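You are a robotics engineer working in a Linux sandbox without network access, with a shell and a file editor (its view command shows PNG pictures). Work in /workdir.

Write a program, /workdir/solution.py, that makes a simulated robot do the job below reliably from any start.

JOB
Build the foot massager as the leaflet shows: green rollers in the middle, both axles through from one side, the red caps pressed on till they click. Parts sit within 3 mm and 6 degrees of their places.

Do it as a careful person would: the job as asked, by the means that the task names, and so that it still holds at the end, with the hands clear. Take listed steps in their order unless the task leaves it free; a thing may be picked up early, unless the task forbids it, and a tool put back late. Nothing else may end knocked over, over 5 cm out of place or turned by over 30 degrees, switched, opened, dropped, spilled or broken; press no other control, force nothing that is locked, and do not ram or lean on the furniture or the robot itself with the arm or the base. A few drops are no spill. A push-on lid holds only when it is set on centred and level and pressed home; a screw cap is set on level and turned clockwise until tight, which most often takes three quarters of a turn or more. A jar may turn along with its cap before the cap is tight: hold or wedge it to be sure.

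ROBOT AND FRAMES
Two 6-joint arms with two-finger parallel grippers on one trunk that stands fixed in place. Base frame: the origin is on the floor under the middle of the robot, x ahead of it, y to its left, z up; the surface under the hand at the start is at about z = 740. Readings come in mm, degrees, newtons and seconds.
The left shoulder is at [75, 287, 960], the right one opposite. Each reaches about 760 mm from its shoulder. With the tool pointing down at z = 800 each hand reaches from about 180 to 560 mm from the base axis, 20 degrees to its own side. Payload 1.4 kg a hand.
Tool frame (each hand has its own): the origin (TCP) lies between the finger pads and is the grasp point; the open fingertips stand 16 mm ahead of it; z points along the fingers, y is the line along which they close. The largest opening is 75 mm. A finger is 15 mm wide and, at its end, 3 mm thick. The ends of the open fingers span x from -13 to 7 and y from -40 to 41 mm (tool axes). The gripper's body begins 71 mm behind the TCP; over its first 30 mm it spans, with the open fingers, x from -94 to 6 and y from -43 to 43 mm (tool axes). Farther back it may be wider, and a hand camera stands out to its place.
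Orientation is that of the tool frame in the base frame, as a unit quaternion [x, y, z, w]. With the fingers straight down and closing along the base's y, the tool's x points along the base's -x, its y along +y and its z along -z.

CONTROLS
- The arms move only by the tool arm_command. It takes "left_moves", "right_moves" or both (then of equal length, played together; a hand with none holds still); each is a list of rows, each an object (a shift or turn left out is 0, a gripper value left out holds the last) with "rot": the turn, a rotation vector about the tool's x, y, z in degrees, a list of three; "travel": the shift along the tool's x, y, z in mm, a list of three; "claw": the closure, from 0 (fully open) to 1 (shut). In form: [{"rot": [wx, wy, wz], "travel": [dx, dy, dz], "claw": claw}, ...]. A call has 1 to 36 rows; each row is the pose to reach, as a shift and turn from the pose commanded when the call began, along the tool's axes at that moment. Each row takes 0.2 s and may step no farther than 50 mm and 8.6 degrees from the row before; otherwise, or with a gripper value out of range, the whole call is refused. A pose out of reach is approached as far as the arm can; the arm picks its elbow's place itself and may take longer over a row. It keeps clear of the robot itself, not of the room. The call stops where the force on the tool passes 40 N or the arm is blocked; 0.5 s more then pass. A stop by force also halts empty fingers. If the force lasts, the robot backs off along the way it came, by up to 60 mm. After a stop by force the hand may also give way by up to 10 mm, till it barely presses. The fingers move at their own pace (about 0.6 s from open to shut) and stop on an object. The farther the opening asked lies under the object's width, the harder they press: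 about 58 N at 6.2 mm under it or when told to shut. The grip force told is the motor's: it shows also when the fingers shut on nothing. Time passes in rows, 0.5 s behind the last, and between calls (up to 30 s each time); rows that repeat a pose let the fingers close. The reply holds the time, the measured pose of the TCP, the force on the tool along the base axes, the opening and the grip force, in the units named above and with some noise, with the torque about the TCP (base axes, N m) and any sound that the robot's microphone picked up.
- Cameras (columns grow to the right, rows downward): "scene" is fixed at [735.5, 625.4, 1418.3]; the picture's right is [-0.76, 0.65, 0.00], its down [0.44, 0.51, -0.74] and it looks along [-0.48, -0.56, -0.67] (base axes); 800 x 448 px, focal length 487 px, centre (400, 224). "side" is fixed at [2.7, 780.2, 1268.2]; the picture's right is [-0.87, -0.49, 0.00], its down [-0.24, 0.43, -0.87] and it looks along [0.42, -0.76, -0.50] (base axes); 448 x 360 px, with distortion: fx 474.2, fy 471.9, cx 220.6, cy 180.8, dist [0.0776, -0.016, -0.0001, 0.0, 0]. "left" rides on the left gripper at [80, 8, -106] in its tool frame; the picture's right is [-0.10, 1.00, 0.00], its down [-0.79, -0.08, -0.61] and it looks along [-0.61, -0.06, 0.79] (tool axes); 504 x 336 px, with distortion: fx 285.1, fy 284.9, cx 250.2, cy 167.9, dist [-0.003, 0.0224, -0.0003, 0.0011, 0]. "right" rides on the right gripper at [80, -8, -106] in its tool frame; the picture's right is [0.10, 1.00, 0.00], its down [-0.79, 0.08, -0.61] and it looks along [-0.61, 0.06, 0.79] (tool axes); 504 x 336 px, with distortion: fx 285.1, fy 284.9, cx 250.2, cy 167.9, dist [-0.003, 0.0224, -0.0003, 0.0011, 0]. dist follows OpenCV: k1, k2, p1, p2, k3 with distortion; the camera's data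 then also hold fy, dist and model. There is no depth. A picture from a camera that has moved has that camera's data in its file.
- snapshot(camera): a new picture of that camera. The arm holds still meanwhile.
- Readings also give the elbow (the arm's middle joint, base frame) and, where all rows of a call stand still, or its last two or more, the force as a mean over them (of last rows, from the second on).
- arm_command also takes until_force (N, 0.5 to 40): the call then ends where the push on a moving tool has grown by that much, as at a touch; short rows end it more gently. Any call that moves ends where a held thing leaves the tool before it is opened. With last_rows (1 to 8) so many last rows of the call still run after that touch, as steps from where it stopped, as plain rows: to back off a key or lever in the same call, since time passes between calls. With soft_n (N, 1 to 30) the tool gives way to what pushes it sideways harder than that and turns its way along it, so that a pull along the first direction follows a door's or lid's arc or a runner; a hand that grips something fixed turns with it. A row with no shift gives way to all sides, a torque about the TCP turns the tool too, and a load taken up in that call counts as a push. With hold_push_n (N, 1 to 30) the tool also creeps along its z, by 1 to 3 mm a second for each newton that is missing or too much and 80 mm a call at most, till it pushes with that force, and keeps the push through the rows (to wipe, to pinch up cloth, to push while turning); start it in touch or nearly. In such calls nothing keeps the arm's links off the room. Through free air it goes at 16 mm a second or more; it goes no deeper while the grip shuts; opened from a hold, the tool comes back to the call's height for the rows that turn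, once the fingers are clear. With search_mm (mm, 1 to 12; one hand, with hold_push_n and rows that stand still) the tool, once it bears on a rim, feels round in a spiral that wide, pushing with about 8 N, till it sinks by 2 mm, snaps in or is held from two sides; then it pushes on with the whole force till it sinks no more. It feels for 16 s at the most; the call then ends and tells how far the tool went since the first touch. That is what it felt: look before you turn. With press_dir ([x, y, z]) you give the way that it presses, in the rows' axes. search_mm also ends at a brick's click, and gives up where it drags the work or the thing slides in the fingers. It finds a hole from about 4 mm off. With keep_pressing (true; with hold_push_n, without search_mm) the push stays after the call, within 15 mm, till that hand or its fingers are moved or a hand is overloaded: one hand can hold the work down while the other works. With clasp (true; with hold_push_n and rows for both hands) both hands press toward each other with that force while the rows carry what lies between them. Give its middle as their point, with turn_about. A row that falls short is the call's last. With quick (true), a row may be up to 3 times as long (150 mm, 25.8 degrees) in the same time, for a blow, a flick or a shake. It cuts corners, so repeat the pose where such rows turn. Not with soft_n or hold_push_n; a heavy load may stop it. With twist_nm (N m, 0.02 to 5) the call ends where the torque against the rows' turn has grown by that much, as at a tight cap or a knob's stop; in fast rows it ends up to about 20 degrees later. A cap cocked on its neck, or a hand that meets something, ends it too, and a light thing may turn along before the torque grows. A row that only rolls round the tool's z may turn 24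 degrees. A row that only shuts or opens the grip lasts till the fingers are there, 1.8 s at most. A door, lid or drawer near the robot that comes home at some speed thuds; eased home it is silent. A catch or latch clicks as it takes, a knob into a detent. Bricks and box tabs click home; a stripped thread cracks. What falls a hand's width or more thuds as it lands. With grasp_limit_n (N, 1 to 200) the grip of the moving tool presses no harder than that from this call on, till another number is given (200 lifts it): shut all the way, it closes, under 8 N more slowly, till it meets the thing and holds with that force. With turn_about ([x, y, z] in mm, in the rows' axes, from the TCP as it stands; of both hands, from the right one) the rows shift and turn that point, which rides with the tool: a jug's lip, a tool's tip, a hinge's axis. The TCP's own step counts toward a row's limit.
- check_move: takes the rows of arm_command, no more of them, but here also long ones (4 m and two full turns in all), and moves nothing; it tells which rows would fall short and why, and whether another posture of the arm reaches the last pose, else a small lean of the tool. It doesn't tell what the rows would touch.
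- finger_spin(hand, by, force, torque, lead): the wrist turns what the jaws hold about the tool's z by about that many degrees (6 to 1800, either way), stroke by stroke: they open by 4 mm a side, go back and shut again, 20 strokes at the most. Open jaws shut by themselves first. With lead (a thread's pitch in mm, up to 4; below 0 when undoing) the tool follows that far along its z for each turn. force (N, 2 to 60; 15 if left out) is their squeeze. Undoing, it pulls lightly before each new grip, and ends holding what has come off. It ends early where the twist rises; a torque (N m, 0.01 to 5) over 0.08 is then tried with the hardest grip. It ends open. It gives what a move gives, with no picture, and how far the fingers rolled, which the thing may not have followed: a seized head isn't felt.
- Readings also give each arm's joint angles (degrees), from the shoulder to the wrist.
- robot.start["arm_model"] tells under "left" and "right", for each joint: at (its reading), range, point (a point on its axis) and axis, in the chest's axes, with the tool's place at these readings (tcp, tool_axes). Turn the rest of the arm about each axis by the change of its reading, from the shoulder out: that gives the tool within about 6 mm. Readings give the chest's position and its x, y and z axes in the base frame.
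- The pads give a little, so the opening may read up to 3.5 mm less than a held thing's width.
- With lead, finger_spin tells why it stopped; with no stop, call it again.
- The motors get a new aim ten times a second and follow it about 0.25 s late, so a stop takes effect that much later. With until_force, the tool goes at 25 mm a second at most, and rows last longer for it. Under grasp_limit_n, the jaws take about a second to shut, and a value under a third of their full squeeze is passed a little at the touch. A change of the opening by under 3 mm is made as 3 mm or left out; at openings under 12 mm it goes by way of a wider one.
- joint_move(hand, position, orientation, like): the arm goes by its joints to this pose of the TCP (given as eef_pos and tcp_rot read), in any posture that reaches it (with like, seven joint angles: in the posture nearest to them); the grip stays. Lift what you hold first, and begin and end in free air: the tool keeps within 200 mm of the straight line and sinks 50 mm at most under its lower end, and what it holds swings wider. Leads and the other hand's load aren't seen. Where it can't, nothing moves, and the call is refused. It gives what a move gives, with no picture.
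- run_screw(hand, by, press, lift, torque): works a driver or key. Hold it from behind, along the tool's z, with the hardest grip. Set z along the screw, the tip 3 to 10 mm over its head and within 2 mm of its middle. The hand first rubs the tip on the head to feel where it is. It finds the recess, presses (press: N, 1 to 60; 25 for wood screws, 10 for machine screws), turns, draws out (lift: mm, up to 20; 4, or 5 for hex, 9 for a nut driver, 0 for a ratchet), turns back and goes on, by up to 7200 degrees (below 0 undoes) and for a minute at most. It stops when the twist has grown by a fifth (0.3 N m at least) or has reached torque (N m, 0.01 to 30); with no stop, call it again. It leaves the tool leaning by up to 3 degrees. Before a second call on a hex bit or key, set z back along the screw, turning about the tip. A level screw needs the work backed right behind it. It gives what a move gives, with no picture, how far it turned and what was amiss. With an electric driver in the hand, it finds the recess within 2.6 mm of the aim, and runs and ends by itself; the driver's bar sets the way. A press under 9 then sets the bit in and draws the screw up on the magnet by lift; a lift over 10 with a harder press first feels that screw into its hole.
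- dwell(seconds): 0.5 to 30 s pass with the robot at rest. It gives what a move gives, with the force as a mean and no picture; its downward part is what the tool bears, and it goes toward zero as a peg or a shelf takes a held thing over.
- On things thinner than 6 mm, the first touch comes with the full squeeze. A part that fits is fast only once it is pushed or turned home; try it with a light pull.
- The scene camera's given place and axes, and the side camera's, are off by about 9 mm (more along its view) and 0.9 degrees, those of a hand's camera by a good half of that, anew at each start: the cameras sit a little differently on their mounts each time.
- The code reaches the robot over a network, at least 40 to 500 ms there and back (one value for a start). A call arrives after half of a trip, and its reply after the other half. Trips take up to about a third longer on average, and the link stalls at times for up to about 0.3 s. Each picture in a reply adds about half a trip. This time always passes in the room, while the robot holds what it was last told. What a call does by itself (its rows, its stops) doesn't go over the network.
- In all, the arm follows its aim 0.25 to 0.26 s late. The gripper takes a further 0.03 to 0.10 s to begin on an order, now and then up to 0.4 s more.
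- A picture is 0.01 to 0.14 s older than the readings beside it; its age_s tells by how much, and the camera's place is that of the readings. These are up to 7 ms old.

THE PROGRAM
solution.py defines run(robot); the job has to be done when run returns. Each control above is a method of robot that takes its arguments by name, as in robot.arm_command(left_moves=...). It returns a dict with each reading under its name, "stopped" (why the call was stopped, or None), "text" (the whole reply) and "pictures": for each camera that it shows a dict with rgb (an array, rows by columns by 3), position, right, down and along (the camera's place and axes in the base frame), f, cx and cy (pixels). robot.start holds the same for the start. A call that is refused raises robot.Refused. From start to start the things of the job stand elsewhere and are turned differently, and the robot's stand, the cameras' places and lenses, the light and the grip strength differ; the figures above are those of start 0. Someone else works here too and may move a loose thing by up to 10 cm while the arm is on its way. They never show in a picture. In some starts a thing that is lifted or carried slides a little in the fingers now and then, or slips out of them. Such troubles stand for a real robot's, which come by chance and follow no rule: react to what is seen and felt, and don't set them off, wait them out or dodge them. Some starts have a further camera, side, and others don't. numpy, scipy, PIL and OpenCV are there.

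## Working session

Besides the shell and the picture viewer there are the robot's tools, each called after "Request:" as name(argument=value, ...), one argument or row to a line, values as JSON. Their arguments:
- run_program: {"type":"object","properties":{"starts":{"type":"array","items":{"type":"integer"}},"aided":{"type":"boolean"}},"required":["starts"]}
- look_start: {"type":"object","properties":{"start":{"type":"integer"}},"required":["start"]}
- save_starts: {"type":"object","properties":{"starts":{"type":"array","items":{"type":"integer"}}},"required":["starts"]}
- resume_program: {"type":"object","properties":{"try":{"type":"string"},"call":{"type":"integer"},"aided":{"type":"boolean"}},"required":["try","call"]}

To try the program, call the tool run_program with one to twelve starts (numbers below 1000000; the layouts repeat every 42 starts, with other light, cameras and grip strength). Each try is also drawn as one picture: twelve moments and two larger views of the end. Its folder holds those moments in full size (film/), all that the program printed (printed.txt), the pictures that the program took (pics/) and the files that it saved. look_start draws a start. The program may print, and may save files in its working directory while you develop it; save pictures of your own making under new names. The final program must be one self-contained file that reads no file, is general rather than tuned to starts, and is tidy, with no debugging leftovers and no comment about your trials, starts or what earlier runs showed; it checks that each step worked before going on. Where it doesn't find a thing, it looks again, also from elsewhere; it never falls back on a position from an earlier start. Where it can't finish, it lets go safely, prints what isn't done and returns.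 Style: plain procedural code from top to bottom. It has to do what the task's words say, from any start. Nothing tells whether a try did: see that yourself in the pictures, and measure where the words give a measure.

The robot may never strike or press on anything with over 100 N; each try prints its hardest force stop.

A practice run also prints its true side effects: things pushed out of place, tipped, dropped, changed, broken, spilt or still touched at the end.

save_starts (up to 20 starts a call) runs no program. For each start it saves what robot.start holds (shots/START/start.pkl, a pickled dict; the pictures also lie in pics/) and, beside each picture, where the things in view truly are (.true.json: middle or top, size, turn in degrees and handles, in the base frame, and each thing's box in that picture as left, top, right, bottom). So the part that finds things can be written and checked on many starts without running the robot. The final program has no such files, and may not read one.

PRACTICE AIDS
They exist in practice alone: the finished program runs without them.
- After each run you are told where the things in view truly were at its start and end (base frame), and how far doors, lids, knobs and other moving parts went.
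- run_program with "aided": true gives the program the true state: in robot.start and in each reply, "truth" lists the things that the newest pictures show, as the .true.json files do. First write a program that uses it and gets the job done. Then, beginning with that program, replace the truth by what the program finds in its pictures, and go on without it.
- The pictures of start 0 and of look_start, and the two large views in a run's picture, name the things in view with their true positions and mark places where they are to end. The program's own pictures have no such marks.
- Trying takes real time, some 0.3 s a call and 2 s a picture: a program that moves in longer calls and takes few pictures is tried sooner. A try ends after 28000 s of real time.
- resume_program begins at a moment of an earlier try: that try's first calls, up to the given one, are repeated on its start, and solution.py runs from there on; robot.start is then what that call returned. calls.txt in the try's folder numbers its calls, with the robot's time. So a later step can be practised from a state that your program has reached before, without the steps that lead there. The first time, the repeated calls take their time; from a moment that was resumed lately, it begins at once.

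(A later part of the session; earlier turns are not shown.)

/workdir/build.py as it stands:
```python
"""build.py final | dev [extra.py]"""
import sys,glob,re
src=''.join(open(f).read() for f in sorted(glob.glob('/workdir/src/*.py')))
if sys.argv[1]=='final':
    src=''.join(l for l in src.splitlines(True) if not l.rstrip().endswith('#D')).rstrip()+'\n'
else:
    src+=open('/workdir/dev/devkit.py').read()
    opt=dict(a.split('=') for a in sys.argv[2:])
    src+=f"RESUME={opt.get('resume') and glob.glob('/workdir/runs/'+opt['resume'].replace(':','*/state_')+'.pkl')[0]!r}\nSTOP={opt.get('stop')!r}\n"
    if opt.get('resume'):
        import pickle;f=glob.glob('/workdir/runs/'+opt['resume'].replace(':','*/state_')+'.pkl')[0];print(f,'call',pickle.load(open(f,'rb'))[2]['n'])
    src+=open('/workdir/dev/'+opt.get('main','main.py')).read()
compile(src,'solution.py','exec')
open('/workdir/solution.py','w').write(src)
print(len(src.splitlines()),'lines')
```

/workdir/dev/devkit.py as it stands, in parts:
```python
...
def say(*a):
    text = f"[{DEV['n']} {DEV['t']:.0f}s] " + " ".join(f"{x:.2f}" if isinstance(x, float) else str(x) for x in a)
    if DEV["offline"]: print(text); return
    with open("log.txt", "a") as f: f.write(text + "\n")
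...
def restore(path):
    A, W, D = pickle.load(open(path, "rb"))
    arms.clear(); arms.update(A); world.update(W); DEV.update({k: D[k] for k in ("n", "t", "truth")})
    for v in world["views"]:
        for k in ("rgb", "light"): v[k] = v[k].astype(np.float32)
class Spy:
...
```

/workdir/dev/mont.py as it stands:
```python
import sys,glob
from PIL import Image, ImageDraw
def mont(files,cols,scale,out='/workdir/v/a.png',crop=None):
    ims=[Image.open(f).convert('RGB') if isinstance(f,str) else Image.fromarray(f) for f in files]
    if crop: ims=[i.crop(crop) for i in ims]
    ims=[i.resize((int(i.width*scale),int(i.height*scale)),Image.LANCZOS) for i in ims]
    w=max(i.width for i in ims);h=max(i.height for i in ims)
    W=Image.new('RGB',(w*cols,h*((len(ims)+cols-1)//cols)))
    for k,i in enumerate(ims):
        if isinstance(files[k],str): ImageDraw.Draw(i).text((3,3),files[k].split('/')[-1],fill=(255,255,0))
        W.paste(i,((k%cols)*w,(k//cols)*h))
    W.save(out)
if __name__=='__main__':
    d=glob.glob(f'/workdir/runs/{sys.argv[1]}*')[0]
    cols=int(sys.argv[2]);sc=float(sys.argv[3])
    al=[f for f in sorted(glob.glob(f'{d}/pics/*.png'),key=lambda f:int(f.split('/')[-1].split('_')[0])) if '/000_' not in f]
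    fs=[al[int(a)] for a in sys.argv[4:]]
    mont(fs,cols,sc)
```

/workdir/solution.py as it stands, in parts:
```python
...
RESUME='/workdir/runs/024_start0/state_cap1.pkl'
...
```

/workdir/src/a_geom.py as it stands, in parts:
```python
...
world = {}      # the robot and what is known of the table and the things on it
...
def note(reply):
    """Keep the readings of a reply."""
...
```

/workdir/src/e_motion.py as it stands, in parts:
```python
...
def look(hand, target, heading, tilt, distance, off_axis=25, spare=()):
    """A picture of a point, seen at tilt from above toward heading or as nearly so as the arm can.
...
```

```bash
cd /workdir; ./lg | cut -c1-230
```

```text
/workdir/runs/025_start0/
[508 805s]    look right 0 0 0 1
[512 815s] close look cap 83 0.97 2 [-1.4 -6.   0.1 -0.   0.1  0.6]
[512 815s]    hollow 76.85391 75.85581
[520 824s]    settle right [1.6 1.4 1.2 2.  0.6]
[521 826s] shut right 21.10
[521 826s] grasped [-0.1  1.2  0.4  0.4 -0.1 -0. ]
[525 833s] frame seen right 141 0.99 [ 0.7 -0.5  1.1  0.1  0.1 -0.4]
[525 833s]    look left 0 0 -15 1
[527 837s]    look left 0 12 0 1
[529 842s] frame seen left 127 0.88 [ 1.   1.1 -0.5 -0.1 -0.7 -0.2]
[529 842s] frame seen left 92 0.75 [ 0.4 -0.3 -0.7 -0.2 -0.2 -0.2]
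[529 842s] held seen 0 2 40 1.00 2 [-0.  -0.3 -2.2 -0.  -0.8 -0.2]
[529 842s] TRUTH frame [335.0, -7.0, 767.0] 254.0 stee[ -3.  -33.1  35. ] stee[-2.1 32.7 35. ] axle[87.5 32.4 35. ] axle[114.5 -32.7  65. ] thought [114.7 -32.   64.3]
[531 845s] frame seen left 157 0.92 [-1.1 -1.1  0.1  0.  -0.2 -0.1]
[531 845s] head 41 1.00 [-1.5  0.2  0.   0.  -0.  -0. ]
[536 851s] shut left 20.70
[541 857s]    settle right [1.1 2.5 0.9 1.  0.1]
[545 861s] squeeze 4 True [ 0.5  0.5  0.9  0.  -0.1  0. ] [-1.5  0.9  0.9  0.3  0.1 -0. ] -9.54 [0.0, 3.0, -0.1] [-0.5, -2.6, -0.8]
[546 862s] squeeze 6 True [ 1.2  0.8  1.4  0.2 -0.2  0. ] [-5.2  1.5  2.8  0.7  0.4  0.2] -7.55 [2.2, 3.9, -1.2] [-2.4, -3.9, -3.3]
[547 863s] squeeze 8 True [ 3.3  0.4  1.   0.  -0.   0.1] [-7.1  1.8  3.1  0.6  0.5  0.4] -3.26 [1.2, 6.4, -0.2] [-2.4, -5.1, -2.3]
[548 864s] squeeze 10 True [4.  0.4 0.7 0.1 0.1 0. ] [-7.4  2.   2.7  0.6  0.1  0.1] 0.74 [0.8, 8.5, 0.5] [-4.1, -9.5, -2.7]
[549 865s] squeeze 12 True [4.5 0.4 0.4 0.  0.3 0. ] [-7.8  2.2  1.8  0.6 -0.5 -0.3] 1.88 [3.0, 9.7, -1.3] [-5.3, -9.5, -0.6]
[550 866s] squeeze 14 True [ 4.9  0.6 -0.3  0.1  0.4 -0. ] [-8.3  2.4  1.7  0.6 -0.5 -0.3] 2.89 [2.5, 11.7, 1.1] [-4.1, -12.1, -0.3]
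[551 867s] squeeze 16 True [ 5.3  0.1  0.2  0.3  0.3 -0.2] [-8.9  2.3  1.9  0.4 -0.8 -0.5] 3.82 [2.9, 13.4, 1.1] [-6.1, -14.0, -0.5]
[552 868s] TEXT ['heard: snap']
[552 868s] squeeze 18 True [ 5.7  0.1  0.1  0.4  0.4 -0.3] [-10.2   2.4   2.1   0.3  -0.6  -0.4] 4.89 [3.6, 14.3, -0.5] [-6.0, -14.5, -1.4]
[558 878s] TRUTH frame [334.0, -9.0, 767.0] 254.0 ribb[-35.6  33.5  34. ] stud[  2.1 -32.7  34. ] ribb[41.6 32.7 34. ] ribb[ 41.9 -33.8  34. ] stud[ 3.  33.1 34. ] ribb[-36.5 -32.3  34. ] st
[559 884s]    look right 0 0 0 1
[561 890s] frame seen right 139 0.97 [ 2.4  0.5  0.4 -0.1 -1.  -0.2]
[561 890s]    seated brown [-35.9  33. ] 34 0.87 [-3.1  0.5 -0.1 -0.   0.   0.2] 
[561 890s]    seated brown [43.2 33. ] 33 0.97 [-4.2  0.  -0.  -0.  -0.   0.5] 
[561 890s]    seated green [ 3.2 33. ] 43 1.00 [ 0.1  0.7 -0.1  0.  -0.  -0.4] 
[561 890s]    seated brown [-36.4 -33. ] 45 1.00 [-2.6  0.6 -0.   0.  -0.  -0.3] 
[561 890s]    seated brown [ 43.2 -33. ] 54 0.84 [-4.3  0.5 -0.1  0.   0.1 -0. ] 
[561 890s]    seated green [  2.9 -33. ] 54 1.00 [-5.1  0.5 -0.1  0.  -0.   0.1] 
[564 897s] frame seen right 113 0.94 [-0.5 -0.2 -0.7 -0.2 -0.   0.1]
[568 902s]    settle right [1.2 1.1 1.4 3.1 0.8]
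[570 904s]    settle right [5.4 2.2]
[575 909s]    settle right [2.  3.5 0.9]
[576 910s] shut right 42.30
[581 916s]    settle right [3.2 3.4 3.2 3.1]
[581 916s] shifted brown -9.56 [ 3.  -1.2 -0.3 -0.1 -0.4 -0.1]
[586 922s] frame seen right 135 0.93 [-0.4 -0.  -0.8 -0.1  0.2  0.1]
[590 927s]    settle right [2.8 2.8 1.7 1.7 0.8]
[592 929s]    settle right [4.7 1.7]
[596 934s] shut right 42.30
[601 939s]    settle right [2.8 2.7 2.7 2.8]
[601 939s] shifted brown -9.11 [ 3.  -1.1  0.2 -0.2 -0.5 -0.1]
[606 946s] frame seen right 122 0.99 [-0.4 -0.7 -0.8 -0.   0.2  0.1]
[607 947s]    settle right [3.9 0.8]
[612 953s] shut right 42.50
[615 956s]    settle right [1.9 0.7 0.4]
[615 956s] shifted green -3.23 [-0.  -0.3  0.1  0.2  0.2  0.1]
[620 963s] frame seen right 134 0.99 [-0.2  0.5 -0.8  0.1  0.1 -0.3]
[621 964s]    settle right [2.4 0.3]
[626 969s]    settle right [1.2 0.9]
[627 971s] shut right 42.30
[629 973s]    settle right [2.7 0.7]
[629 973s] shifted green -2.87 [ 0.7 -0.1 -0.1 -0.1 -0.1 -0.1]
[631 976s] TRUTH frame [334.0, -9.0, 767.0] 254.0 ribb[-42.9  33.5  34. ] stud[  0.2 -33.2  34. ] ribb[41.6 32.7 34. ] ribb[ 41.9 -33.8  34. ] stud[-0.2 33.2 34. ] ribb[-42.6 -33.   34. ] st
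[631 976s]    look right 0 0 0 1
[633 982s] frame seen right 144 0.98 [ 0.9  0.2  0.3 -0.2 -0.8  0.1]
[633 982s]    seated brown [-44.  33.] 43 0.84 [ 5.   0.7 -0.1  0.  -0.   0.6] 
[633 982s]    seated brown [43.5 33. ] 41 0.93 [-4.5  0.5 -0.1 -0.   0.1 -0.6] 
[633 982s]    seated green [ 0. 33.] 56 1.00 [-0.   0.9 -0.   0.  -0.   0. ] 
[633 982s]    seated brown [-44.2 -33. ] 60 0.97 [ 5.2  0.3 -0.1 -0.  -0.1  0.5] 
[633 982s]    seated brown [ 43.1 -33. ] 59 1.00 [-4.1  0.2 -0.1 -0.   0.   0.3] 
[633 982s]    seated green [  0.7 -33. ] 67 1.00 [-0.7  0.6  0.  -0.  -0.   0.1] 
[633 982s] TRUTH frame [334.0, -9.0, 767.0] 254.0 ribb[-42.9  33.5  34. ] stud[  0.2 -33.2  34. ] ribb[41.6 32.7 34. ] ribb[ 41.9 -33.8  34. ] stud[-0.2 33.2 34. ] ribb[-42.6 -33.   34. ] st
[633 982s] real 381.72
```

View /workdir/runs/025_start0/film.png

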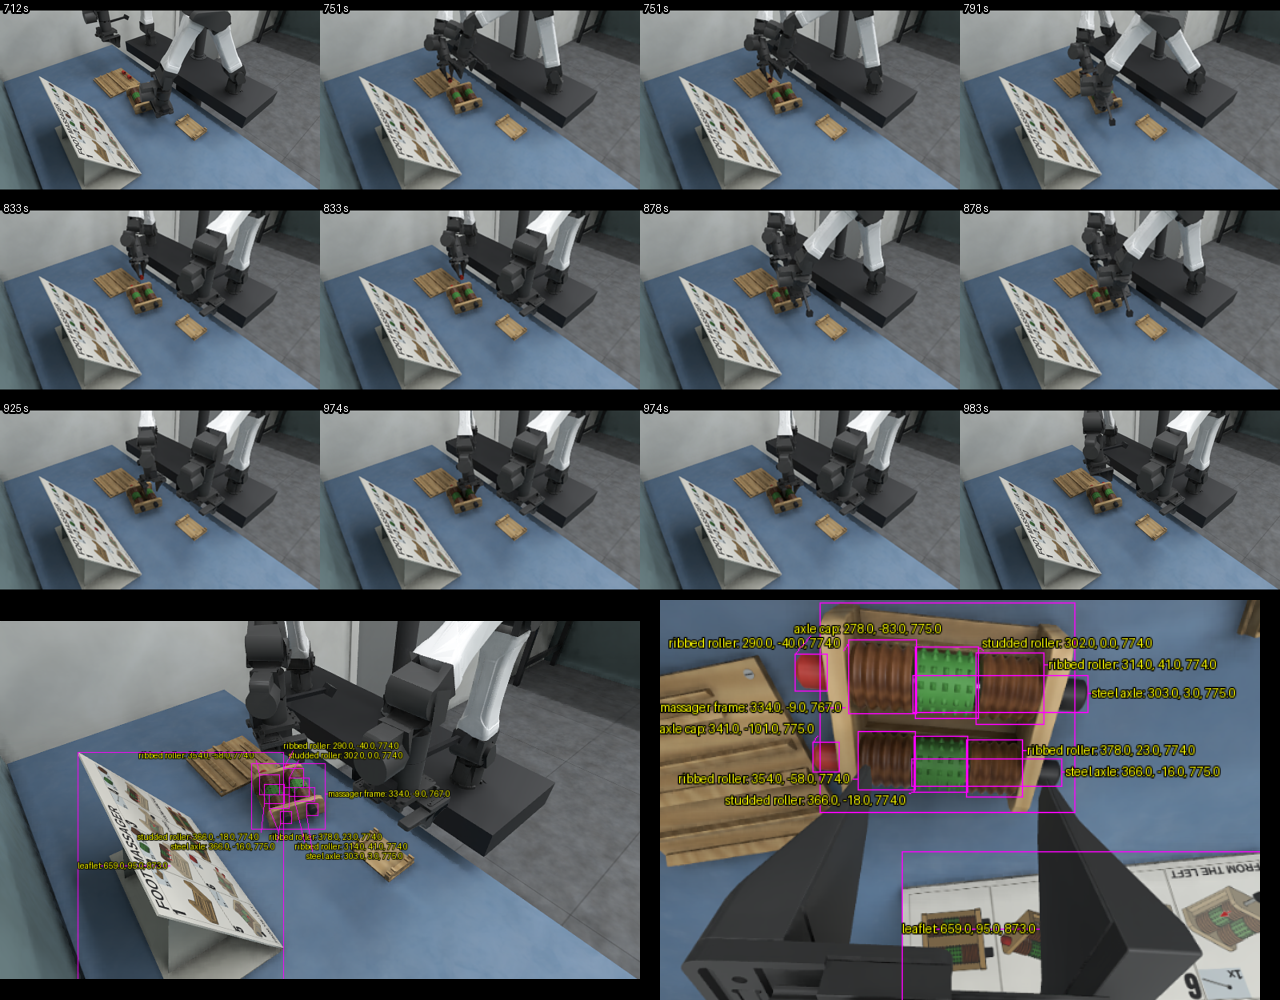

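```bash
cd /workdir; ls runs | head -30; ls v | head -50; ls runs/001*/ runs/001*/pics runs/002*/pics runs/003*/pics | head -120
```

```text
004_start3
005_start27
006_start27
007_start18
007_start25
007_start33
008_start25
008_start33
009_start0
010_start0
010_start2
010_start20
011_start20
012_start0
012_start2
012_start20
013_start0
014_start0
015_start0
016_start0
016_start20
017_start0
018_start0
019_start0
020_start0
021_start0
022_start0
023_start0
024_start0
025_start0
a.png
b.pngls: cannot access 'runs/001*/': No such file or directory
ls: cannot access 'runs/001*/pics': No such file or directory
ls: cannot access 'runs/002*/pics': No such file or directory
ls: cannot access 'runs/003*/pics': No such file or directory
```

```bash
cd /workdir; cat > dev/leaf.py <<'EOF'
def run(robot):
    robot = Spy(robot)
    world.update(robot=robot, sightings=[], stands=[], views=[], parts=[], sounds=[], misses=0)
    restore(RESUME); note(robot.start) if "left_eef_pos" in robot.start else None
    for target, d in (((625, -70, 815), 260), ((625, -70, 815), 200), ((625, -70, 815), 180), ((625, -40, 815), 190)):
        v = look("right", target, -3, 62, d, 22)
        say(v is not None and v["camera"][:3, 3])
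EOF
python3 build.py dev resume=024:cap1 main=leaf.py
```

```text
/workdir/runs/024_start0/state_cap1.pkl call 506
1816 lines
```

Request:
resume_program(
  try="024_start0",
  call=506,
)

```text
start 0: the program ran to its end; ended at 810 s after 8 calls; force stops 0; side effects: none; picture: runs/026_start0/film.png
truly, at the start (base frame, mm): massager frame middle [426.0, 309.0, 767.0], turned 79.0 degrees; ribbed roller middle [426.0, -170.0, 772.0], turned 65.0 degrees; studded roller middle [426.0, -310.0, 772.0], turned -96.0 degrees; ribbed roller middle [351.0, -240.0, 772.0], turned -145.0 degrees; ribbed roller middle [351.0, -310.0, 772.0], turned -158.0 degrees; studded roller middle [351.0, -170.0, 772.0], turned -12.0 degrees; ribbed roller middle [426.0, -240.0, 772.0], turned -96.0 degrees; steel axle middle [254.0, 271.0, 760.0], turned 0.0 degrees; steel axle middle [308.0, 271.0, 760.0], turned 0.0 degrees; axle cap middle [291.0, -211.0, 761.0], turned 90.0 degrees; axle cap middle [291.0, -271.0, 761.0], turned 90.0 degrees; leaflet middle [659.0, 95.0, 873.0], turned -93.0 degrees
truly, at the end (base frame, mm): massager frame middle [335.0, -7.0, 767.0], turned 74.0 degrees; ribbed roller middle [377.0, 18.0, 774.0], turned -16.0 degrees; studded roller middle [302.0, -1.0, 774.0], turned -16.0 degrees; ribbed roller middle [355.0, -57.0, 774.0], turned -16.0 degrees; ribbed roller middle [291.0, -38.0, 774.0], turned -16.0 degrees; studded roller middle [366.0, -19.0, 774.0], turned -16.0 degrees; ribbed roller middle [313.0, 37.0, 774.0], turned -16.0 degrees; steel axle middle [304.0, 5.0, 775.0], turned -16.0 degrees; steel axle middle [367.0, -14.0, 775.0], turned -16.0 degrees; axle cap middle [291.0, -271.0, 761.0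], turned 90.0 degrees; leaflet middle [659.0, 95.0, 873.0], turned -93.0 degrees
```

```bash
cd /workdir; ./lg; python3 -c "
import sys; sys.path.insert(0,'dev')
from mont import mont; import glob
f=sorted(glob.glob('runs/026*/pics/*.png'))
mont(f,2,2)"
```

```text
/workdir/runs/026_start0/
[506 798s]    look right 0 0 0 1
[508 803s] [396.1 -56.7 936.9]
[508 803s]    look right 0 12 0 1
[510 805s] [435.1 -61.1 871.8]
[510 805s]    look right 0 0 0 1.17
[512 808s] [440.8 -60.8 913.3]
[512 808s]    look right 0 0 0 1.17
[514 810s] [429.7 -28.1 918.3]
```

View /workdir/v/a.png

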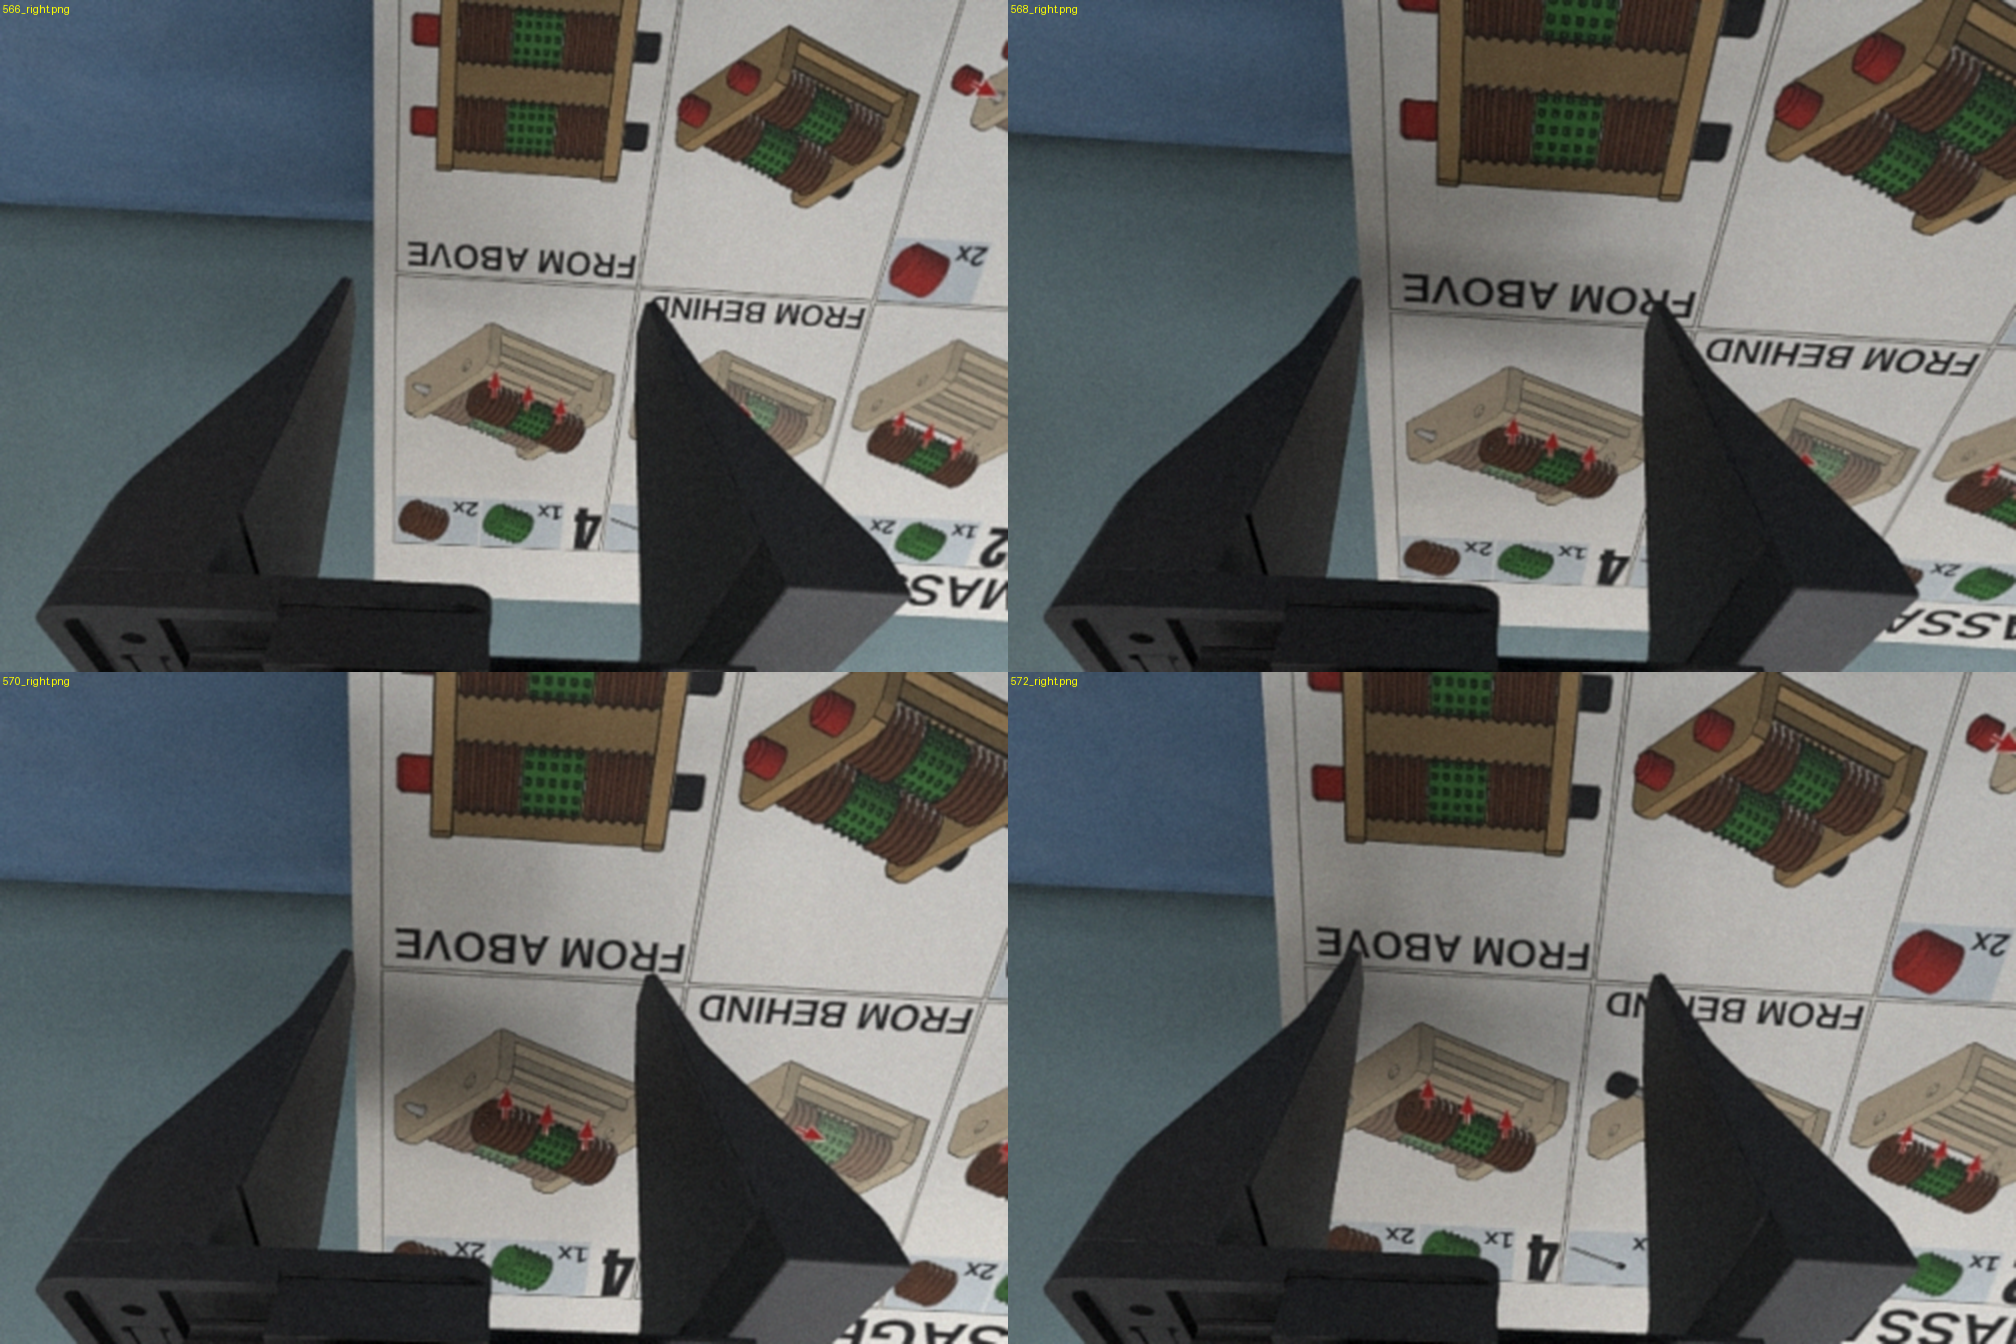

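```bash
cd /workdir; python3 -c "
import cv2,numpy as np
a=cv2.imread('runs/026_start0/pics/568_right.png')[0:110,185:385]
b=cv2.imread('runs/026_start0/pics/570_right.png')[0:110,185:385]
o=np.vstack([cv2.resize(x,None,fx=8,fy=8,interpolation=cv2.INTER_CUBIC) for x in (a,b)])
o=(255*(o/255.*1.4).clip(0,1)**.7).astype(np.uint8)
cv2.imwrite('v/a.png',o)"
```

```text
(no output)
```

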